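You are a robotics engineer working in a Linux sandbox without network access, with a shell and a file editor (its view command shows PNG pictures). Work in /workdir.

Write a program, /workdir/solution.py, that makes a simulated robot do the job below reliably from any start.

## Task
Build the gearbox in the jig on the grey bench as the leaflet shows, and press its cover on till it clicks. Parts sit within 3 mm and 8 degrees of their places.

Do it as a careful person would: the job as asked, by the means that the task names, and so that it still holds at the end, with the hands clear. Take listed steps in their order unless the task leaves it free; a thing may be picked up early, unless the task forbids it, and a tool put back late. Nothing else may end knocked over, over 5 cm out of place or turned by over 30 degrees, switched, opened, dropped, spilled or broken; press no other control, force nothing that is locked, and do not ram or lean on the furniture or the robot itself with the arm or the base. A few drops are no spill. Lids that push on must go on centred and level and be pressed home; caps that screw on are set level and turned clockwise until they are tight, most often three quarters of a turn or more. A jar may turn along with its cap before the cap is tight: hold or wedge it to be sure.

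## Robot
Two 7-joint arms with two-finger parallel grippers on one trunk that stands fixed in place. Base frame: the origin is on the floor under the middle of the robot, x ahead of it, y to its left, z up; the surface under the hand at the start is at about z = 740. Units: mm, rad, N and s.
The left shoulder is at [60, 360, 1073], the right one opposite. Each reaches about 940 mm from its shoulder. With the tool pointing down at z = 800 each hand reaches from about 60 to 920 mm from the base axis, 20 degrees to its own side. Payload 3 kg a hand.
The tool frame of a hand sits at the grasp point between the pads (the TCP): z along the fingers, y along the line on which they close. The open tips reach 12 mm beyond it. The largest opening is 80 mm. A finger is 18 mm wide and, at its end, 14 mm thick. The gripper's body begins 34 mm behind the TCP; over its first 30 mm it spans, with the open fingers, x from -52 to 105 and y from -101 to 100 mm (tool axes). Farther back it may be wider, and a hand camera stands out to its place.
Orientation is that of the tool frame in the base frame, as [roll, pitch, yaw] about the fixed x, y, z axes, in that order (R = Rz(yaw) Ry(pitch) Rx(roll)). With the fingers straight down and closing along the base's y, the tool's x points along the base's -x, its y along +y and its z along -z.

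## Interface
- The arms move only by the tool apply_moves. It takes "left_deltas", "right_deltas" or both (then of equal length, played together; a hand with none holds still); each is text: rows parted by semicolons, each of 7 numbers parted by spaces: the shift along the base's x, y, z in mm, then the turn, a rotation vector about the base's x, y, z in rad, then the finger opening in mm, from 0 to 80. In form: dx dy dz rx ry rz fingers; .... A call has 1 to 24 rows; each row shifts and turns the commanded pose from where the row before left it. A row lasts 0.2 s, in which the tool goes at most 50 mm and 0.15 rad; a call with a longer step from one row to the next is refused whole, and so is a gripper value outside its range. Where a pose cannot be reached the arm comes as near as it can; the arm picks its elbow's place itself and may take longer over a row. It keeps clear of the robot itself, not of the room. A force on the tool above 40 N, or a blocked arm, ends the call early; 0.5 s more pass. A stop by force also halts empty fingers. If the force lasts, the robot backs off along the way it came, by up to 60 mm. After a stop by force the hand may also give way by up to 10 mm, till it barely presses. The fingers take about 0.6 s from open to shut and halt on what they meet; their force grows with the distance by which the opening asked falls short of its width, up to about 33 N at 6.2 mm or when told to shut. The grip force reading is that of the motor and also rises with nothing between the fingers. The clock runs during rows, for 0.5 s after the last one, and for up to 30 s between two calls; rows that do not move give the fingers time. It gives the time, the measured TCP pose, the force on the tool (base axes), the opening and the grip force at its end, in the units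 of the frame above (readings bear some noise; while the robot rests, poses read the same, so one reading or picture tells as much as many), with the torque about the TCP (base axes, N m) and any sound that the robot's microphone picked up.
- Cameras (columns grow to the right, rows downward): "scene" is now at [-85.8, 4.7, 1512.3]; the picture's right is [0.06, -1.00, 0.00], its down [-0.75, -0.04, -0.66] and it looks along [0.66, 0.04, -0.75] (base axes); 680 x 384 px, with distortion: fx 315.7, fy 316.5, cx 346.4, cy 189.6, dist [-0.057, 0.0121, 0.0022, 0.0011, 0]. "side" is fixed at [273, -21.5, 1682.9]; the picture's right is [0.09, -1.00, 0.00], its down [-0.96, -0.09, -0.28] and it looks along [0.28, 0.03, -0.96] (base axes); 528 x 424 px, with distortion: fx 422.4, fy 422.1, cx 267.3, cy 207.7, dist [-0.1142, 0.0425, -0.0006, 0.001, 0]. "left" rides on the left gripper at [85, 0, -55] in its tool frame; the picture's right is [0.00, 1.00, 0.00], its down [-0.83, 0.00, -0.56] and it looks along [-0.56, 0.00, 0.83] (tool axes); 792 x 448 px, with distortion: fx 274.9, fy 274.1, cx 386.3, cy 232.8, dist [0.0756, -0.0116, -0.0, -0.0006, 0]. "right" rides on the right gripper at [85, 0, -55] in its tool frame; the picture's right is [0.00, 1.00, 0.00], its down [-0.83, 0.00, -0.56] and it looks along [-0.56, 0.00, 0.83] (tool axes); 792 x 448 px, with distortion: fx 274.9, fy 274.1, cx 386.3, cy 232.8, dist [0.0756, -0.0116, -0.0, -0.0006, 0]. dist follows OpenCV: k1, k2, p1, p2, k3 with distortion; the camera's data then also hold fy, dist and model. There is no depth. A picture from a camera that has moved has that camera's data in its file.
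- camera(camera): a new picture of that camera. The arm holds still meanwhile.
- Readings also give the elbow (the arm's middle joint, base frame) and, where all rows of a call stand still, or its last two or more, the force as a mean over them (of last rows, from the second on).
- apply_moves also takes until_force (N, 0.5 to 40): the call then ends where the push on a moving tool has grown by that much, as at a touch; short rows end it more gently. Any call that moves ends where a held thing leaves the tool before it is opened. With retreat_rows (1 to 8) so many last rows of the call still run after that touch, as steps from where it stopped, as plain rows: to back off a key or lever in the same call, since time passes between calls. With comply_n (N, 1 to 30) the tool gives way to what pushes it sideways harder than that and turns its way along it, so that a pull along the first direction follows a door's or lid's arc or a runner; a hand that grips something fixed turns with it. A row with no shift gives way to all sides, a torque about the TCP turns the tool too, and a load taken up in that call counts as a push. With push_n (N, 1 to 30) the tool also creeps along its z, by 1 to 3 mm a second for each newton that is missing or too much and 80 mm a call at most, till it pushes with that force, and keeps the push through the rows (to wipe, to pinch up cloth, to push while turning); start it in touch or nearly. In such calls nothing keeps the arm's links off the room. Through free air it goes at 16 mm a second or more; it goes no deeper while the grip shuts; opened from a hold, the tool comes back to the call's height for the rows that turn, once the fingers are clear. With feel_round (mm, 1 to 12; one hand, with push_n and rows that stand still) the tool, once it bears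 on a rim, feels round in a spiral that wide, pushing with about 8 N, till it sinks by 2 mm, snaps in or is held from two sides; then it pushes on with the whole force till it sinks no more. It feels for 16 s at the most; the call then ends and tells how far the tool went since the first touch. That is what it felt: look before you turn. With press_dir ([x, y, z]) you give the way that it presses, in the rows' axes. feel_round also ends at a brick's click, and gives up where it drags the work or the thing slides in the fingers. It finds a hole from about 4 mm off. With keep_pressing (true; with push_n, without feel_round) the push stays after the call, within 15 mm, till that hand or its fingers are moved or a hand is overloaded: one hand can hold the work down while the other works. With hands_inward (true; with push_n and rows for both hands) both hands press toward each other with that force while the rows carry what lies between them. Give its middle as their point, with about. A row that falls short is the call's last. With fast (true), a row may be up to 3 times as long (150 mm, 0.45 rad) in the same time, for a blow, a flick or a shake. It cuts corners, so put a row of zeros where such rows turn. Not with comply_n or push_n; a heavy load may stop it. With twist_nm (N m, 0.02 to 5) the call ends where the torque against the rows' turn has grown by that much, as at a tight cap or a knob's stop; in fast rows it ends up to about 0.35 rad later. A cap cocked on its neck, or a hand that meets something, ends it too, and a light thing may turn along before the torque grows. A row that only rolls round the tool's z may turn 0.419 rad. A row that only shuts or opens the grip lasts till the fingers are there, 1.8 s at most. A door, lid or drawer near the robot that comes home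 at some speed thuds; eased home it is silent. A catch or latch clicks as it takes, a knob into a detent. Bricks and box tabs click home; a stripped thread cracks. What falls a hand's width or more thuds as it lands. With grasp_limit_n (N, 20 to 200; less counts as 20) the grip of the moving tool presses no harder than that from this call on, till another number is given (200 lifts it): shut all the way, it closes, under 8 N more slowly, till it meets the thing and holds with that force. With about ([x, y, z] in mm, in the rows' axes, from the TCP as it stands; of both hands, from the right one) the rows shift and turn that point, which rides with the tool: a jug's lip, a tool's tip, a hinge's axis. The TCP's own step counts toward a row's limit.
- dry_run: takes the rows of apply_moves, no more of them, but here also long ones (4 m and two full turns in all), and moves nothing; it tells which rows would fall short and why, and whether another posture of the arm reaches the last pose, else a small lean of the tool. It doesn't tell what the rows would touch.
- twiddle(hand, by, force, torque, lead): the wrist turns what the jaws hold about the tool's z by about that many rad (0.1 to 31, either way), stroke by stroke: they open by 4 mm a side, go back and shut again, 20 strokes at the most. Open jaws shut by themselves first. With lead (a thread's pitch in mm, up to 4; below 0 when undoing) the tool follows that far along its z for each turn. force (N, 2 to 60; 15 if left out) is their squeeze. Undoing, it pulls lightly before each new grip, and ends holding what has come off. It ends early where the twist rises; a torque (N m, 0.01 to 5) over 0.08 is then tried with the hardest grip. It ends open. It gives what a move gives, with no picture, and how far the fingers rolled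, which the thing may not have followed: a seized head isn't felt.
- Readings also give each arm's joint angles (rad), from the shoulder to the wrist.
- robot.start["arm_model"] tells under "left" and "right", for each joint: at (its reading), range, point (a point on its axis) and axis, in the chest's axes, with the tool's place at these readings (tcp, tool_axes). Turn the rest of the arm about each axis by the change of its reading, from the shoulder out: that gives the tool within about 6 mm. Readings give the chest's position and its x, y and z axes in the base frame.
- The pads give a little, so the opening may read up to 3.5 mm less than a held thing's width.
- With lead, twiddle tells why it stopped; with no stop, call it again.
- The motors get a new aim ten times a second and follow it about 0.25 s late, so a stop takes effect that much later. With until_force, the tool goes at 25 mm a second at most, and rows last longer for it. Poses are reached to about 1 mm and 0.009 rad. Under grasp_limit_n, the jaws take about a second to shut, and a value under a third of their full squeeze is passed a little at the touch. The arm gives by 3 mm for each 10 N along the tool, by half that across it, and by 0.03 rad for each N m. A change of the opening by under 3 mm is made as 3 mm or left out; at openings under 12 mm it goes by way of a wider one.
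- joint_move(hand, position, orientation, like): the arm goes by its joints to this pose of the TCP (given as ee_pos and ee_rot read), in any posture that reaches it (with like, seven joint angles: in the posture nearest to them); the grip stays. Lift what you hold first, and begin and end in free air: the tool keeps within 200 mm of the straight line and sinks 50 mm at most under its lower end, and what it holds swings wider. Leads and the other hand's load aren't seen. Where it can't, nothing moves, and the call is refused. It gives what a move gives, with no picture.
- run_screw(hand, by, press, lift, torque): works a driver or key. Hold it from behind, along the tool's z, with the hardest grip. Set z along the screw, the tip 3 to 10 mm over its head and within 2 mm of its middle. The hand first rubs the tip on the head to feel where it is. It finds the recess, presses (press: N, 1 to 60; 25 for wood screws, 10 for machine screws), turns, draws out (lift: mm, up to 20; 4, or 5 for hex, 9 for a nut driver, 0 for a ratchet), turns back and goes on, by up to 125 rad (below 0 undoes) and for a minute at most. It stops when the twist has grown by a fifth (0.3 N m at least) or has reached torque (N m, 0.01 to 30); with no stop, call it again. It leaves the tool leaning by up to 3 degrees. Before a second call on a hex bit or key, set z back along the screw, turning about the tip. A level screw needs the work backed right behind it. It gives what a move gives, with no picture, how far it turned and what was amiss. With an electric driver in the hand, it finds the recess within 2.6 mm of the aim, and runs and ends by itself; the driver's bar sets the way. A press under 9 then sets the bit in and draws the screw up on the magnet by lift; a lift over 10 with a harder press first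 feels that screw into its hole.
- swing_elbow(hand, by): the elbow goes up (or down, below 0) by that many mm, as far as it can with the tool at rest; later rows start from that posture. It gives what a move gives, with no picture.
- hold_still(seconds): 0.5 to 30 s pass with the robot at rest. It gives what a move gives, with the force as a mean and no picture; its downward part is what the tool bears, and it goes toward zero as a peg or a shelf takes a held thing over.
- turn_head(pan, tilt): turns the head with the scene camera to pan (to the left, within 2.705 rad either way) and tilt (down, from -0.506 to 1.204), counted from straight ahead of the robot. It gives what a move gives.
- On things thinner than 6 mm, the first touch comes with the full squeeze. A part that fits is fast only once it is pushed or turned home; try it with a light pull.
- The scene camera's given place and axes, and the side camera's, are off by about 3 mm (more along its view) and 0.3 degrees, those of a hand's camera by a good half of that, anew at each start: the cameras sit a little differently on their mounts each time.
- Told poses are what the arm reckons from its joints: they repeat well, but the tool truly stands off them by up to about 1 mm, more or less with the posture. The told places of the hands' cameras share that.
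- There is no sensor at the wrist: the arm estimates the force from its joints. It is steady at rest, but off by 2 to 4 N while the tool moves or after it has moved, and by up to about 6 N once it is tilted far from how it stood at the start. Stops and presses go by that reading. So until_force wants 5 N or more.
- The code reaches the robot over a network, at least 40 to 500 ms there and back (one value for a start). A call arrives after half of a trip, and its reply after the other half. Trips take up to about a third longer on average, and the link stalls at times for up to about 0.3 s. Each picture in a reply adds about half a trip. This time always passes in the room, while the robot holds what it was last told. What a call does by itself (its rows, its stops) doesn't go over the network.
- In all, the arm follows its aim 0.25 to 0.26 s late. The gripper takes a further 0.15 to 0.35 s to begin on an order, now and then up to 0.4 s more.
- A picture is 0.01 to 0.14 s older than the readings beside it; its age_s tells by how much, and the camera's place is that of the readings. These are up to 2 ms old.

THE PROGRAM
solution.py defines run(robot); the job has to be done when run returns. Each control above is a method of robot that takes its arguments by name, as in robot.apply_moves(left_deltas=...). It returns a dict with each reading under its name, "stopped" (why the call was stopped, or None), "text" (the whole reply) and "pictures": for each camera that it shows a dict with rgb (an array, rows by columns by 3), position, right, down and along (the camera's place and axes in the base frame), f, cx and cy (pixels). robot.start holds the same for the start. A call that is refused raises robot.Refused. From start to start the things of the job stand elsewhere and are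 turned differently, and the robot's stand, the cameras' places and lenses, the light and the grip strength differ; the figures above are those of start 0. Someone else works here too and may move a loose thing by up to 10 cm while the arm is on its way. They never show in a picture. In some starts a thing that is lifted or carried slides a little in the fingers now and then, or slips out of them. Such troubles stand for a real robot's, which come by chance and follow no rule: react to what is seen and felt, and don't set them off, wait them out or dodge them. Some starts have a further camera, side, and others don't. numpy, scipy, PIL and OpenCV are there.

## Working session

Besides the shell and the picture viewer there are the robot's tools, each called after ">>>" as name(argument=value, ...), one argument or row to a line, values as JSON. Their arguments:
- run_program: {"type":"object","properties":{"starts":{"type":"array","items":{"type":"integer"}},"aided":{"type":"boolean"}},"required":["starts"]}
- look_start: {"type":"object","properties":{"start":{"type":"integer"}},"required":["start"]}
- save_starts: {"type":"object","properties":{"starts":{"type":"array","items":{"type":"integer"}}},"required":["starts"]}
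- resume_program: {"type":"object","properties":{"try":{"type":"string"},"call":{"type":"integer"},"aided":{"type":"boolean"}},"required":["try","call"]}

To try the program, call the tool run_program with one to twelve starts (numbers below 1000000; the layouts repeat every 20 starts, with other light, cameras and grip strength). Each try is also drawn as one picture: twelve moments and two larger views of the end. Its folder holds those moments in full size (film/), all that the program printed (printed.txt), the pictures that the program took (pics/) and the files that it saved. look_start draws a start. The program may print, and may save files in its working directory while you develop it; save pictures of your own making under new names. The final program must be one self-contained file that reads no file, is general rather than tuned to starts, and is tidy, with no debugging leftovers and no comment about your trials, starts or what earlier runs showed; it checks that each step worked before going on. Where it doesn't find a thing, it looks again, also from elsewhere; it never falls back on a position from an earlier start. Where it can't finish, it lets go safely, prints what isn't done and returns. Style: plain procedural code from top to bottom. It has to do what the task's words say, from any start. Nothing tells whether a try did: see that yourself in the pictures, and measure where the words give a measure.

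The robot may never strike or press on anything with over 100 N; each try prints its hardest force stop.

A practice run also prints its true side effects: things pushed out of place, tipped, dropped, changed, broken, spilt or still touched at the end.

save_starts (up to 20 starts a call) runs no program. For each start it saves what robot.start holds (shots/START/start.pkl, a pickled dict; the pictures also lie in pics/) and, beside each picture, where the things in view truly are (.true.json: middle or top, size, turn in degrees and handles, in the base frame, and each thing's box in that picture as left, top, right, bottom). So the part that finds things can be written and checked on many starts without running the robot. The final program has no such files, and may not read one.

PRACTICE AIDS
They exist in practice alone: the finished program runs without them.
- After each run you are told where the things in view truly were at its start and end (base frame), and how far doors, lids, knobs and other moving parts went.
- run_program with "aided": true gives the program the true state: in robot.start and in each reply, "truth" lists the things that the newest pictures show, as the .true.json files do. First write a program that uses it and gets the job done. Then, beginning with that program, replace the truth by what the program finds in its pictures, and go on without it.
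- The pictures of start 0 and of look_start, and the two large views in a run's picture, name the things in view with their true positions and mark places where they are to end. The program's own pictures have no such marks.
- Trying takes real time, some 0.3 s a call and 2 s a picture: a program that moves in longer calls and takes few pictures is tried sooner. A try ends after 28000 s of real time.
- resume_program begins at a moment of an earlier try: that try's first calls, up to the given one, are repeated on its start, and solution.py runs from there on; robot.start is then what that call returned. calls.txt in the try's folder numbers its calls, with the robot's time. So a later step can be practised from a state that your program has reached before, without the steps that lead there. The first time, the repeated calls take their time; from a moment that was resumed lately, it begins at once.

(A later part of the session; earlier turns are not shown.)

```bash
cd /workdir; for s in 40 41; do echo == $s; tail -n +4 runs/029_start$s/log.txt | grep -v "   hand" | cut -c1-190; done
```

```text
== 40
  39   60 ready [] 3
  55  118 look motor right ['0.36'] at [469.1 146.5 747.4] moved [ 0.  -0.3  0.2  0.  -0.8 -0.3] T[50.4  8.4  0.6] y17 t0 H [615.2 -20.  760.1]
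  55  118 .. look_at ['motor', 'right'] False
  56  123 .. travel ['right'] False
  70  145 .. travel ['right'] False
  71  146 .. travel ['right'] False
  72  148 .. travel ['right'] False
  73  149 .. travel ['right'] False
  74  150 .. travel ['right'] False
  75  154 .. travel ['right'] False
  82  166 look motor left ['0.82', '0.76'] at [519.9 155.  747.3] moved [0.4 0.2 0.8 0.2 0.5 0.3] T[-0.4 -0.2  0.7] y17 t0 H [615.2 -20.  760.1]
  82  166 .. search ['motor'] True
  84  174 .. in_reach ['right'] False
  85  174 .. in_reach ['right'] False
  86  176 .. travel ['right'] False
  89  178 .. travel ['right'] False
  97  192 .. travel ['right'] False
 104  205 look motor left ['0.66', '0.61'] at [519.6 154.5 747.8] moved [-0.4 -0.4  0.5 -0.1  0.1 -0.5] T[-0.1  0.3  0.2] y17 t0 H [615.  -19.7 760. ]
 105  210 .. travel ['right'] False
 107  210 plan motor left seat c1.0 (20, 26) take [517.8 153.9 758.2] y16 p0 r0 put [615.1  19.9 773.2] y-90 p0 r0 drop 6.0
 116  224 !! apply_moves {} stopped in row 18 (left hand): the held thing left the tool; the commanded pose is now the measured one None
 116  229 .. travel ['left', 'motor'] False
 119  234 .. travel ['right'] False
 126  244 look motor left ['0.92'] SEAT [  4.7   0.    5.6   3.9 -23.2   0.4] T[-0.1  0.1  0.1] y-90 t24 H [615.1 -20.5 760.2]
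 127  246 .. travel ['right'] False
 129  246 plan motor left seat c12.0 (20, 26) take [614.3  11.9 775.3] y-88 p-11 r3 put [615.1  11.7 775. ] y-90 p12 r0 drop 6.5
 148  277 .. travel ['right'] False
 155  288 look motor left ['0.85', '0.79'] SEAT [ 0.4  0.7 -0.5 -1.1  0.4  0.4] T[-0.2  0.5  0.3] y-90 t0 H [614.7 -20.2 760.3]
 156  296 .. travel ['right'] False
 159  298 .. travel ['right'] False
 167  311 .. travel ['right'] False
 174  323 look crown gear left ['1.04'] at [730.1  85.6 745.2] moved [ 0.9  0.7 -0.2 -1.5 -0.5 -1.3] T[-0.1 -0.6 -0.2] y-7 t22 H [614.8 -20.3 760.3]
 175  325 .. travel ['right'] False
 177  325 plan crown gear left seat c0.9 (2.2, 8.2) take [728.5  84.5 762. ] y-7 p-11 r21 put [619.9  -4.8 778.1] y-89 p0 r0 drop 4.0
 202  366 .. travel ['right'] False
 209  377 look crown gear left ['0.89'] SEAT [ 0.1  0.2  0.6 -1.2 -0.1 -0.5] T[ 0.1  0.  -0.6] y-90 t22 H [614.7 -20.4 760.2]
 210  379 .. travel ['right'] False
 213  381 .. travel ['right'] False
 221  393 .. travel ['right'] False
 228  405 look spur gear left ['1.02'] at [574.7 197.1 760.2] moved [-0.3  0.1  0.1  0.5 -0.  -0.6] T[ 0.3 -0.1 -0.2] y-90 t0 H [614.9 -20.4 760.1]
 229  407 .. travel ['right'] False
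 231  407 plan spur gear left seat c6.3 (2.3, 8.3) take [571.  192.6 775.7] y-90 p0 r0 put [611.4 -16.  777.5] y-89 p0 r0 drop 4.0
 254  444 .. travel ['right'] False
 261  454 look spur gear left ['0.89'] SEAT [ 0.2 -0.1  0.3  0.  -0.2 -0.6] T[ 0.3  0.5 -0.2] y-90 t22 H [614.8 -20.4 760.1]
 262  457 .. travel ['right'] False
 265  459 .. travel ['right'] False
 273  472 .. travel ['right'] False
 280  484 look cam gear left ['0.93'] at [574.8 112.9 760.1] moved [-0.1  0.4 -0.3 -1.2  0.   0.2] T[ 0.2  0.1 -0.1] y-90 t0 H [614.8 -20.3 760. ]
 281  486 .. travel ['right'] False
 283  486 plan cam gear left seat c6.9 (11.7, 17.7) take [566.5 112.9 770.9] y0 p0 r0 put [606.5 -19.9 776.1] y0 p0 r0 drop 7.5
 300  514 .. travel ['right'] False
 307  527 look cam gear left ['0.89'] SEAT [ 0.2  0.1  0.4  1.4 -0.1 -0.3] T[ 0.3  0.1 -0.2] y-90 t22 H [614.6 -20.4 760. ]
 308  530 .. travel ['right'] False
 311  532 .. travel ['right'] False
 319  544 .. travel ['right'] False
 325  556 .. travel ['left'] False
 325  556 look plunger left ['0.87'] at [ 574.7 -159.8  757. ] moved [ 0.6  0.5 -1.8  3.1 -2.9  1.9] T[ 0.3 -0.2  0. ] y90 t0 H [614.9 -20.4 760.5]
 326  557 .. travel ['right'] False
 328  557 plan plunger left seat c1.8 (7.5, 13.5) take [ 575.1 -157.6  768.9] y-90 p0 r-2 put [615.1 -54.4 773.8] y-89 p0 r0 drop 7.5
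 349  591 .. travel ['right'] False
 356  601 look plunger left ['0.91'] SEAT [ 0.1  0.3  0.7 -0.1 -0.4 -0.5] T[ 0.4  0.5 -0.8] y90 t0 H [614.8 -20.5 760.2]
 358  608 .. in_reach ['right'] False
 359  608 .. in_reach ['right'] False
 360  608 .. in_reach ['right'] False
 361  608 .. in_reach ['right'] False
 362  608 .. in_reach ['right'] False
 363  608 .. in_reach ['right'] False
 364  608 .. in_reach ['right'] False
 365  608 .. in_reach ['right'] False
 366  608 .. in_reach ['right'] False
 367  608 .. in_reach ['right'] False
 368  608 .. in_reach ['right'] False
 369  608 .. in_reach ['right'] False
 370  608 .. in_reach ['right'] False
 371  608 .. in_reach ['right'] False
 372  608 .. in_reach ['right'] False
 373  608 .. in_reach ['right'] False
 376  626 .. travel ['right'] False
 378  628 .. travel ['right'] False
 380  631 .. travel ['right'] False
 380  631 .. look_at ['lever', 'right'] False
 381  632 .. travel ['right'] False
 395  654 .. travel ['right'] False
 396  655 .. travel ['right'] False
 397  656 .. travel ['right'] False
 398  657 .. travel ['right'] False
 399  658 .. travel ['right'] False
 400  690 .. travel ['right'] False
 407  702 look lever left ['0.41'] at [785.2  98.6 743.8] moved [-1.9  0.1 -2.2 -8.6 -7.  -1.8] T[-226.5 -359.3    4.4] y7 t25 H [614.8 -20.5 760.2]
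 407  702 .. look_at ['lever', 'left', 0] False
 408  704 .. travel ['right'] False
 415  715 look lever left ['0.49', '0.43'] at [782.9 163.8 738.3] moved [ 0.1 -0.3  3.6 -0.5 15.5  0.5] T[-219.9 -423.1    6.2] y7 t25 H [614.8 -20.5 760.2]
 415  715 .. look_at ['lever', 'left', 0] False
 416  725 .. travel ['right'] False
 423  736 look lever left ['0.46'] at [784.   73.4 745.6] moved [ -1.8   0.9  -4.8 -10.8  -3.4  -6.4] T[-226.6 -333.4    3. ] y7 t25 H [614.8 -20.5 760.2]
 423  736 .. look_at ['lever', 'left', 0] False
 424  738 .. travel ['right'] False
 438  760 .. travel ['right'] False
 439  762 .. travel ['right'] False
 440  763 .. travel ['right'] False
 441  764 .. travel ['right'] False
 442  765 .. travel ['right'] False
 444  791 .. travel ['right'] False
 445  792 .. travel ['right'] False
 446  793 .. travel ['right'] False
 446  793 .. look_at ['lever', 'right', 0] False
 447  794 .. travel ['right'] False
 454  807 look lever left ['0.48'] at [780.7  62.9 748.6] moved [  1.2  -3.    2.5  17.2 -13.5  13.3] T[-224.8 -316.6    0.2] y7 t25 H [614.8 -20.5 760.2]
 454  807 .. look_at ['lever', 'left', 0] False
 455  810 .. travel ['right'] False
 469  833 .. travel ['right'] False
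 470  834 .. travel ['right'] False
 471  836 .. travel ['right'] False
 472  837 .. travel ['right'] False
 473  838 .. travel ['right'] False
 473  838 .. search ['lever'] False
 475  841 .. travel ['right'] False
 475  841 end 770
== 41
  39   54 ready [] 4
  49  100 look motor left ['0.87'] at [694.6  93.  748.3] moved [-0.4  0.3  0.4  0.2 -0.1  1.2] T[ 0.4  0.6 -0.3] y-93 t0 H [665.6 -20.5 760.2]
  51  100 plan motor left RELAY c17.4 (20, 26) take [692.   90.1 759.7] y-93 p0 r12 put [539.6 -23.  759.4] y-89 p0 r12 drop -9.0
  82  147 look motor left ['0.66', '0.62'] at [542.8 -20.5 748.2] moved [ 0.2 -0.4 -0.   0.   0.1 -0.3] T[ 0.2  1.1 -0.2] y-90 t0 H [664.8 -20.4 760.9]
  84  147 plan motor left seat c1.0 (20, 26) take [542.8 -18.6 758.6] y-90 p0 r0 put [664.8  19.2 774.1] y-89 p0 r0 drop 6.0
  96  167 !! apply_moves {} stopped in row 4 (left hand): the held thing left the tool; the commanded pose is now the measured one None
  96  169 .. travel ['left', 'motor'] False
 107  182 look motor left ['0.08', '0.75'] at [585.8 -49.6 748.1] moved [ 46.7 -14.  -11.6   0.2  -0.2 -67.3] T[ 0.7  0.8 -0.1] y-157 t180 H [664.8 -20.4 760.9]
 114  194 look motor left ['0.73', '0.68'] at [585.8 -49.4 748.5] moved [-0.1 -0.1  0.3  0.2 -0.8  0.2] T[ 0.7  0.6 -0.5] y-157 t180 H [664.8 -20.4 760.9]
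 116  194 plan motor left seat c1.0 (20, 26) take [587.8 -48.6 758.9] y-157 p0 r0 put [664.8  19.2 774.1] y-89 p0 r0 drop 6.0
 143  240 look motor left ['0.97'] SEAT [ 0.6  0.3 -0.4  0.1 -0.3 -0. ] T[ 0.3  1.4 -0.4] y-90 t180 H [664.4 -20.8 761. ]
 159  263 look crown gear left ['0.95'] at [758.1 155.6 745.6] moved [ 0.2  0.1 -0.3  0.2  0.2  0.4] T[-0.1  0.4 -0.6] y-52 t22 H [664.5 -20.8 761. ]
 161  263 plan crown gear left seat c0.9 (2.2, 8.2) take [756.3 155.9 762.4] y-51 p-11 r21 put [669.7  -5.3 778.8] y-89 p0 r0 drop 4.0
 193  310 look crown gear left ['0.91'] SEAT [ 0.8  0.1  0.2 -2.6 -0.  -0.5] T[ 0.3  0.8 -1.3] y-90 t22 H [664.6 -20.5 761.4]
 209  332 look spur gear left ['1.00'] at [624.9 196.9 761.3] moved [-0.6 -0.1  0.4 -1.8  0.   0.9] T[ 0.1  0.1 -1.3] y-90 t0 H [664.3 -20.6 761.1]
 211  332 plan spur gear left seat c7.1 (2.3, 8.3) take [621.1 192.4 776.8] y-89 p0 r1 put [660.8 -16.1 778.5] y-89 p0 r0 drop 4.0
 227  355 !! apply_moves {} stopped in row 11 (left hand): the held thing left the tool; the commanded pose is now the measured one None
 227  358 .. travel ['left', 'spur gear'] False
 236  371 look spur gear left ['0.91'] SEAT [ 0.  -0.4  0.3  0.3 -0.   0.3] T[ 0.   0.4 -1.4] y-89 t22 H [664.4 -20.4 761.3]
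 252  394 look cam gear left ['0.95'] at [624.9 112.5 760.7] moved [-0.1  0.6 -0.1  3.2 -0.   0.1] T[ 0.1  0.5 -0.7] y-90 t0 H [664.3 -20.4 761.1]
 254  394 plan cam gear left seat c6.8 (11.7, 17.7) take [616.3 112.5 771.3] y0 p0 r0 put [656.1 -19.9 777.2] y0 p0 r0 drop 7.5
 283  439 look cam gear left ['0.98'] SEAT [ 0.  -0.6  0.3 -0.  -0.1  1.9] T[ 0.2  1.1 -1.1] y-88 t22 H [664.3 -20.6 761. ]
 300  468 look plunger right ['0.85'] at [ 624.9 -159.   756.6] moved [ 1.  -0.4 -0.6 -0.7  2.4 -1.8] T[ 0.1 -1.   0.4] y90 t0 H [664.3 -19.7 760.1]
 302  468 plan plunger right seat c1.5 (7.5, 13.5) take [ 624.  -156.9  768.4] y89 p0 r-4 put [664.3 -53.8 773.5] y89 p0 r0 drop 7.5
 329  509 look plunger right ['0.90'] SEAT [-0.5  1.1  0.8 -7.2  0.2 -0.2] T[-0.1  0.2 -1.3] y90 t0 H [664.2 -19.7 760.6]
 338  521 look lever right ['0.93'] at [ 645.5 -275.1  749.3] moved [1.  0.1 0.3 5.6 2.3 0.1] T[ 0.4 -0.5  0.5] y60 t25 H [664.2 -19.7 760.6]
 340  521 plan lever right RELAY c16.7 (6.4, 12.4) take [ 649.  -268.9  759.6] y59 p25 r0 put [548.1 -23.5 760.3] y-30 p24 r0 drop -7.6
 373  578 look lever left ['0.97'] at [543.1 -20.  750.1] moved [ 0.3 -0.6  0.2  0.5  0.5  0.7] T[ 0.2  1.  -0.2] y-30 t25 H [664.2 -20.4 761. ]
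 375  578 plan lever left seat c2.0 (6.4, 12.4) take [549.3 -23.6 760.4] y-29 p25 r0 put [669.4 -35.  774.8] y-90 p0 r0 drop 4.5
 408  627 look lever left ['0.85'] SEAT [-0.2  0.4  0.6  2.7  1.2 -0.7] T[ 0.4  1.  -0.8] y-91 t0 H [664.1 -20.6 761.1]
 415  638 look motor left ['0.94'] SEAT [ 0.6  0.4 -0.3 -0.4  0.2  0.1] T[ 0.5  1.  -1. ] y-90 t180 H [664.1 -20.5 761.5]
 422  648 look crown gear left ['0.84', '0.81'] SEAT [ 0.4  0.2  0.5 -2.  -0.  -0.7] T[ 0.7  0.3 -1.4] y-90 t22 H [664.2 -20.4 761.1]
 429  663 look spur gear left ['0.91'] SEAT [ 0.1 -0.6  0.3 -1.  -0.   0.3] T[ 0.4  0.4 -1.1] y-89 t22 H [664.2 -20.4 761.1]
 436  673 look cam gear left ['1.00'] SEAT [ 0.2 -0.4 -0.1  0.8 -0.   1.2] T[ 0.2  1.1 -0.8] y-88 t22 H [664.2 -20.3 761.1]
 443  683 look plunger left ['1.00'] SEAT [-0.2  1.   0.6 -4.4 -0.6 -0. ] T[ 0.2  0.5 -2.2] y90 t0 H [663.8 -20.3 761.6]
 450  693 look lever left ['0.77', '0.75', '0.50'] SEAT [-0.1  0.2  0.8  1.2  1.7 -0.4] T[ 0.6  0.8 -1. ] y-91 t0 H [664.  -20.2 761.1]
 467  741 look cover right ['1.03'] at [ 725.  -184.2  750.2] moved [-0.6  2.1 -1.8 -2.4 -1.4 -1.9] T[-0.  -0.8 -0.9] y-90 t0 H [664.4 -19.8 760.5]
 469  741 plan cover right seat c0.0 (24, 30) take [ 725.1 -181.2  764.1] y90 p0 r0 put [664.5 -16.8 777.4] y89 p0 r0 drop 3.0
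 502  786 !! apply_moves {'until_force': 5} stopped in row 2 (right hand): the force on the tool changed by as much as was asked; the commanded pose now lies on the row's line, as far along 
 511  801 look cover right ['1.00'] SEAT [ 0.2  0.1  0.8  0.4 -0.1 -0.1] T[ 0.5 -0.1 -0. ] y-90 t0 H [664.4 -19.8 760.5]
 514  806 !! apply_moves {'until_force': 5} stopped in row 2 (right hand): the force on the tool changed by as much as was asked; the commanded pose now lies on the row's line, as far along 
 514  808 press 5 9.5 None [-0.6, 1.4, 2.3]
 515  810 press 15 9.2 None [-2.6, -1.3, 15.9]
 516  810 !! apply_moves {'push_n': 25} None snap
 516  812 press 25 7.7 snap [-7.8, -3.7, 24.8]
 519  820 end 702
```

```bash
cd /workdir; for s in 44 48; do echo == $s; tail -n +4 runs/029_start$s/log.txt | grep -v "   hand" | cut -c1-190 | sed 's/ H \[.*//; s/; the commanded pose.*//'; done; cat runs/029_start40/printed.txt; sed -n 54,60p runs/029_start40/calls.txt
```

```text
== 44
  39   46 ready [] 3
  57  103 look motor left ['0.66', '0.61'] at [583.3  64.4 747.5] moved [ 0.8  0.1 -0.6 -0.  -0.5  0.2] T[-0.6 -0.9  0.5] y60 t0
  59  103 plan motor left seat c4.6 (20, 26) take [582.3  62.6 757.9] y60 p0 r0 put [664.7  70.  773.5] y-89 p0 r0 drop 6.0
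 104  163 look motor left ['0.80', '0.75'] SEAT [ 0.3 -0.5 -0.4 -0.5  0.3 -0.4] T[0.6 0.2 0. ] y-90 t0
 113  180 look crown gear left ['1.02'] at [ 548.8 -114.   744.8] moved [ 0.4  0.6  0.5 -0.1 -0.1 -0.2] T[0.2 0.  0.2] y71 t26
 115  180 plan crown gear left RELAY c17.0 (13.8, 19.8) take [ 543.8 -112.9  757.1] y166 p2 r0 put [559.3  30.  756.8] y0 p24 r0 drop -11.0
 153  232 look crown gear left ['0.97'] at [546.7  31.  745. ] moved [-0.7 -2.5 -2.4 21.7  0.2  0.8] T[ 0.3 -0.   0. ] y-95 t26
 155  232 plan crown gear left seat c0.3 (2.2, 8.2) take [545.5  29.  761.8] y-89 p0 r21 put [670.3  45.9 778.1] y-89 p0 r0 drop 4.0
 182  266 look crown gear left ['0.81', '0.75'] SEAT [ 0.5 -0.9  0.9 -2.7  0.1 -0.4] T[ 0.7 -0.1 -0.9] y-90 t52
 198  290 look spur gear left ['0.93'] at [624.4 247.4 761. ] moved [-0.7 -0.9  0.4  0.2  0.1  1.6] T[ 0.6 -0.4 -1. ] y-90 t0
 200  290 plan spur gear left seat c9.4 (2.3, 8.3) take [620.2 242.8 776.4] y-88 p0 r2 put [661.8  34.5 778.2] y-89 p0 r0 drop 4.5
 214  307 .. take ['spur gear'] None
 223  316 look spur gear left ['0.11', '0.90'] at [600.2 284.7 743.3] moved [-37.8 -24.1 -16.7 -20.2  -3.2  23.5] T[0.8 0.3 0.7] y-69 t22
 230  328 look spur gear left ['0.95'] at [600.3 285.1 743.9] moved [-0.3  0.1  0.7  2.7 -0.2  0.6] T[ 0.7 -0.1  0.1] y-69 t22
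 232  328 plan spur gear left seat c1.1 (2.3, 8.3) take [602.8 281.2 759.4] y-64 p0 r-15 put [661.8  34.5 778.2] y-89 p0 r0 drop 5.0
 254  358 look spur gear left ['0.87'] SEAT [ 0.7 -0.4 -0.4 -2.   0.1 -0.8] T[0.4 0.7 0.3] y-90 t22
 270  377 look cam gear left ['0.89'] at [624.9 163.1 759.9] moved [-0.4  0.4 -0.7  0.5  0.   0.2] T[ 0.1 -0.1  0.1] y-90 t0
 272  377 plan cam gear left seat c6.3 (11.7, 17.7) take [616.4 163.  770.5] y0 p0 r0 put [656.7  30.2 775.5] y0 p0 r0 drop 7.0
 317  432 look cam gear left ['0.78', '0.75'] SEAT [ 0.5 -0.6  0.6  0.4  0.2  0. ] T[ 0.5  0.1 -0.5] y-90 t22
 328  455 look plunger right ['0.75'] at [ 624.9 -109.7  756.7] moved [  0.2  -0.1   0.1 -13.2   5.8   7. ] T[ 0.1 -0.3  0.3] y90 t0
 330  455 plan plunger right RELAY c24.9 (30, 36) take [ 634.8 -109.8  764.2] y178 p-23 r0 put [542.5  30.  776.8] y179 p65 r0 drop 12.7
 367  506 look plunger right ['0.45', '0.91'] at [551.1  28.8 743.8] moved [  0.   -1.7 -16.2 -81.1   0.7  -0.9] T[-0.1  0.2  0.2] y89 t84
 374  521 look plunger right ['0.97'] at [551.1  28.7 744. ] moved [-0.1 -0.2  0.  -2.1  0.3  0.3] T[-0.1  0.3  0. ] y89 t84
 376  521 plan plunger right RELAY c30.1 (30, 36) take [552.4  28.7 756.4] y-1 p-23 r0 put [560.3  24.  755.8] y-30 p43 r0 drop -2.1
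 400  557 look plunger right ['0.26', '0.92'] at [555.8  27.8 743.8] moved [-0.1 -4.8 -9.8 97.9 -1.3 -2. ] T[0.2 0.2 0.2] y58 t84
 402  557 plan plunger right RELAY c30.0 (30, 36) take [553.5  29.2 756. ] y147 p-16 r0 put [537.6  30.  768.2] y179 p57 r0 drop 13.3
 437  613 look plunger right ['0.06', '0.96'] at [527.9  28.4 743.7] moved [ -0.8  19.2 -19.   77.8   2.    1.8] T[ 0.1 -0.4  0.3] y92 t84
 444  628 look plunger right ['0.97'] at [527.9  28.6 743.8] moved [ 0.2  0.1 -0.  -3.5 -0.1 -0.2] T[ 0.1 -0.6  0.2] y92 t84
 446  628 plan plunger right RELAY c30.0 (30, 36) take [525.1  28.5 755.9] y-177 p-16 r0 put [537.6  30.  768.2] y179 p57 r0 drop 13.3
 469  662 look plunger right ['0.16', '0.93'] at [540.7  30.2 743.7] moved [  0.6   6.1 -17.3 -96.9   5.9  -6. ] T[ 0.3 -0.2  0.3] y83 t84
 476  677 look plunger right ['0.97'] at [540.7  30.2 743.9] moved [-0.1 -0.2 -0.   7.4 -0.1  0.7] T[ 0.3 -0.2  0.1] y83 t84
 478  677 plan plunger right RELAY c31.3 (30, 36) take [542.2  30.1 756.2] y-7 p-21 r0 put [560.3  24.  755.8] y-30 p43 r0 drop -2.1
 502  714 look plunger right ['0.13', '0.93'] at [559.1  23.7 743.9] moved [ -0.7  -7.2 -11.2  97.7  -1.4  -3.4] T[-0.1  0.3  0.1] y56 t84
 504  714 plan plunger right RELAY c31.5 (30, 36) take [556.8  25.3 756. ] y146 p-15 r0 put [537.6  30.  768.2] y179 p57 r0 drop 13.3
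 531  760 look plunger right ['0.06', '0.95'] at [528.7  28.5 744.1] moved [ -1.4  19.5 -18.8  75.    3.    2.9] T[ 0.3  0.5 -0.1] y93 t84
 538  775 look plunger right ['0.93'] at [529.1  29.1 743.8] moved [ 0.6 -0.3  0.4 -1.4 -0.3 -0.1] T[-0.1 -0.1  0.2] y93 t84
 541  781 plan plunger left RELAY c31.2 (30, 36) take [526.2  29.  755.9] y-176 p-15 r0 put [537.6  30.  768.2] y179 p57 r0 drop 13.3
 551  795 look plunger left ['0.84'] at [527.9  29.3 743.5] moved [ 0.3 -0.1 -1.1  6.7  2.3 -2. ] T[ 1.1 -0.3  0.5] y93 t84
 553  795 plan plunger left RELAY c42.2 (30, 36) take [533.5  30.3 754.6] y-174 p1 r2 put [542.5  30.  776.8] y179 p66 r0 drop 12.7
 567  811 !! apply_moves {} stopped in row 16 (left hand): the force on the tool passed its limit at 40 N (the readings are from after the stop)
 567  815 .. travel ['left', 'plunger'] False
 569  819 !! apply_moves {'until_force': 5} stopped in row 2 (left hand): the force on the tool changed by as much as was asked
 578  834 look plunger left ['0.88'] at [528.7  29.5 743.9] moved [ -0.6   1.5  -0.2 -14.6  -2.9   3.1] T[0.3 0.5 0.1] y93 t84
 580  834 plan plunger left RELAY c27.6 (30, 36) take [525.5  29.2 755.9] y-177 p-13 r0 put [537.6  30.  766. ] y179 p55 r0 drop 10.6
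 611  878 look plunger left ['0.10', '0.88'] at [533.7  28.3 744. ] moved [ -1.7  14.4 -17.  175.3   8.5   0.5] T[ 0.3  0.7 -0. ] y96 t180
 618  893 look plunger left ['0.97'] at [533.6  28.3 743.9] moved [ 0.1 -0.1  0.1 -1.5  0.  -0.1] T[0.4 0.7 0.1] y96 t180
 620  893 plan plunger left RELAY c84.3 (30, 36) take [534.7  28.3 756.3] y5 p33 r0 put [352.7  30.  755.2] y0 p-54 r0 drop -0.2
 649  941 look plunger left ['0.51'] at [365.7  30.2 748.2] moved [-0.7 -5.5  0.7  0.4 -3.5 -0.1] T[-0.7 -0.2 -4.2] y86 t117
 649  941 .. look_at ['plunger', 'left'] False
 729 1059 look plunger left ['0.98'] at [365.   30.1 743.8] moved [ 0.4 -4.9 -0.6 14.4  0.9 -3.8] T[ 0.  -0.1  0.2] y86 t117
 729 1059 .. search ['plunger'] True
 739 1074 look plunger left ['0.87'] at [364.7  30.7 743.4] moved [ 0.6 -0.4 -0.2  7.2 -0.6 -1.6] T[ 0.3 -0.7  0.6] y86 t117
 741 1074 plan plunger left RELAY c68.1 (30, 36) take [370.2  30.5 754.6] y176 p2 r0 put [549.7  20.  756.7] y-179 p29 r0 drop -9.6
 764 1109 look plunger left ['0.98'] at [548.3  19.7 743.7] moved [-0.5 -1.2 -1.2 -5.2 -0.8 -0.5] T[-0.3  0.3  0.3] y89 t84
 766 1109 plan plunger left RELAY c33.1 (30, 36) take [544.9  19.8 755.7] y179 p-13 r0 put [537.6  20.  766. ] y-179 p56 r0 drop 11.0
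 799 1157 look plunger left ['0.20', '0.85'] at [539.5  20.1 743.9] moved [  -0.4    5.5  -18.4 -104.5    3.1   -4.4] T[ 0.5 -0.1  0.1] y86 t84
 806 1173 look plunger left ['0.87'] at [539.5  20.3 744. ] moved [ 0.2 -0.1 -0.  11.7 -0.9 -0.1] T[ 0.5 -0.3  0. ] y86 t84
 808 1173 plan plunger left RELAY c27.4 (30, 36) take [540.8  20.1 756.3] y-3 p-22 r0 put [550.    7.8 759.1] y-89 p49 r0 drop 2.8
 840 1220 end 966
== 48
  39   51 ready [] 4
  55  102 look motor right ['0.60', '0.55'] at [680.  -15.5 747.7] moved [-1.2 -0.1 -1.2 -0.2 -0.6  1.9] T[-0.6 -1.1  0.3] y-135 t0
  57  102 plan motor right seat c1.0 (20, 26) take [681.5 -14.1 758.1] y45 p0 r0 put [615.3  21.  773.2] y90 p0 r0 drop 6.0
  83  143 look motor right ['0.72'] SEAT [-0.3 -0.7 -0.1  0.1 -0.4  0.1] T[-0.   0.  -0.3] y-90 t0
 100  171 look crown gear left ['0.98'] at [713.8 106.3 744.3] moved [ 0.8 -0.4  0.1  0.4 -0.4 -1.1] T[ 0.2 -0.3  0.7] y157 t26
 102  171 plan crown gear left seat c4.7 (2.2, 8.2) take [708.5 106.9 761. ] y163 p11 r14 put [619.7  -4.4 778.1] y-89 p0 r0 drop 4.0
 134  217 look crown gear left ['0.89'] SEAT [-0.4 -0.1  0.3 -1.7 -0.1 -0.2] T[ 0.3 -0.  -0.3] y-90 t22
 150  238 look spur gear left ['0.95'] at [574.8 197.3 760.5] moved [-0.4 -0.  -0.2 -0.3 -0.  -1.1] T[ 0.2 -0.3 -0.5] y-90 t0
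 152  238 plan spur gear left seat c7.1 (2.3, 8.3) take [570.9 192.8 776.1] y-89 p0 r1 put [611.2 -15.6 777.6] y-89 p0 r0 drop 4.0
 181  279 look spur gear left ['0.95'] SEAT [ 0.5 -0.3  0.2  0.9 -0.1 -0.9] T[-0.5  0.3 -0.2] y-91 t22
 197  300 look cam gear left ['0.90'] at [575.1 113.2 760. ] moved [-0.3  0.2 -0.3 -0.4  0.   0.2] T[-0.1 -0.2 -0. ] y-90 t0
 199  300 plan cam gear left seat c6.9 (11.7, 17.7) take [566.7 113.2 770.7] y0 p0 r0 put [606.3 -19.7 775.7] y0 p0 r0 drop 7.5
 233  349 look cam gear left ['1.00'] SEAT [ 0.3 -0.4  0.   0.1 -0.1 -0.1] T[ 0.5 -0.  -0. ] y-90 t22
 249  369 look plunger left ['0.91'] at [ 575.1 -160.   756.8] moved [-0.3  1.3 -0.7  0.5  0.7  0.2] T[-0.1 -0.   0.2] y90 t0
 251  369 plan plunger left seat c1.6 (7.5, 13.5) take [ 574.8 -157.8  768.7] y-89 p0 r1 put [614.9 -54.  773.6] y-89 p0 r0 drop 7.5
 275  403 look plunger left ['0.97'] SEAT [ 0.3  0.2  0.6  0.1 -0.3  0.4] T[ 0.3 -0.2 -0.8] y91 t0
 292  431 look lever right ['0.85'] at [ 628.1 -210.   749.8] moved [ 0.5 -1.1 -0.2 -6.5  1.9  1.6] T[-0.8 -0.3 -0.2] y-122 t25
 294  431 plan lever right seat c3.6 (6.4, 12.4) take [ 626.2 -213.6  761.2] y58 p-10 r1 put [620.3 -31.3 775.3] y90 p11 r0 drop 5.5
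 326  476 look lever right ['0.76', '0.72'] SEAT [-0.8 -0.1 -0.3  2.3  0.1  1.2] T[ 0.1 -1.5  0.1] y-89 t0
 333  494 look motor right ['0.76'] SEAT [-0.3 -0.6 -0.1  0.5  0.1 -0.1] T[ 0.4 -0.8 -0.1] y-89 t0
 340  505 look crown gear right ['0.80', '0.76'] SEAT [-0.5  0.1  0.4 -2.7 -0.4  1.2] T[-0.4 -0.2 -0.6] y-90 t22
 347  519 look spur gear right ['0.91'] SEAT [ 0.3 -0.3  0.4  0.9 -0.4 -1. ] T[-0.  -1.1 -0.6] y-91 t22
 354  528 look cam gear right ['0.96'] SEAT [-0.  -0.3  0.  -0.6 -0.5  0.1] T[-0.1 -0.6 -0.5] y-90 t22
 361  538 look plunger right ['0.87'] SEAT [ 0.4  0.2  0.4 -1.4  0.4  0.9] T[-0.4 -0.6 -1.2] y91 t0
 368  548 look lever right ['0.75', '0.71'] SEAT [-1.  -0.1 -0.3  2.3 -0.5  1.4] T[ 0.2 -1.6  0.2] y-89 t0
 377  570 look cover right ['1.02'] at [ 736.3 -195.3  741.1] moved [ 0.3  0.1 -2.   0.5 -1.  -1. ] T[-0.3 -0.6 -1.8] y-90 t0
 379  570 plan cover right RELAY c19.0 (72.1, 78.1) take [ 717.3 -176.5  755.1] y0 p0 r0 put [402.8  -1.2 754.4] y0 p0 r0 drop -20.5
 383  574 !! apply_moves {'until_force': 10} stopped in row 2 (right hand): the force on the tool changed by as much as was asked
 384  578 .. take ['cover'] None
 393  587 look cover right ['1.03'] at [ 736.5 -195.3  740.8] moved [-0.   0.2 -0.3  0.5  0.2 -0. ] T[-0.5 -0.7 -1.5] y-90 t0
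 395  587 plan cover right RELAY c19.0 (72.1, 78.1) take [ 755.6 -176.5  754.8] y0 p0 r0 put [441.   -1.1 754.4] y0 p0 r0 drop -20.5
 426  632 look cover right ['1.02'] at [421.4 -18.9 741. ] moved [-0.6 -1.   0.1 -1.9  0.3 -0.3] T[-0.6 -1.1 -1.7] y-90 t0
 428  632 plan cover right seat c0.0 (24, 30) take [422.  -16.  756.9] y89 p0 r1 put [615.4 -16.9 779.3] y90 p0 r0 drop 3.0
 451  662 !! apply_moves {'until_force': 5} stopped in row 2 (right hand): the force on the tool changed by as much as was asked
 460  675 look cover right ['0.98'] SEAT [ 0.1 -0.1  1.4  2.  -0.3 -0.4] T[-0.2 -1.2 -0.5] y-90 t0
 463  680 !! apply_moves {'until_force': 5} stopped in row 2 (right hand): the force on the tool changed by as much as was asked
 463  682 press 5 10.2 None [-3.3, 0.0, 0.9]
 464  684 press 15 9.4 None [-6.4, -2.1, 15.0]
 465  684 !! apply_moves {'push_n': 25} None snap
 465  686 press 25 8.4 snap [-13.0, -4.8, 24.9]
 468  693 end 641
Not finished: the lever is not in its place.
54 117.5 s apply_moves
55 118.0 s camera
56 122.7 s apply_moves
57 124.1 s apply_moves
58 126.7 s apply_moves
59 127.2 s camera
60 129.2 s apply_moves
```

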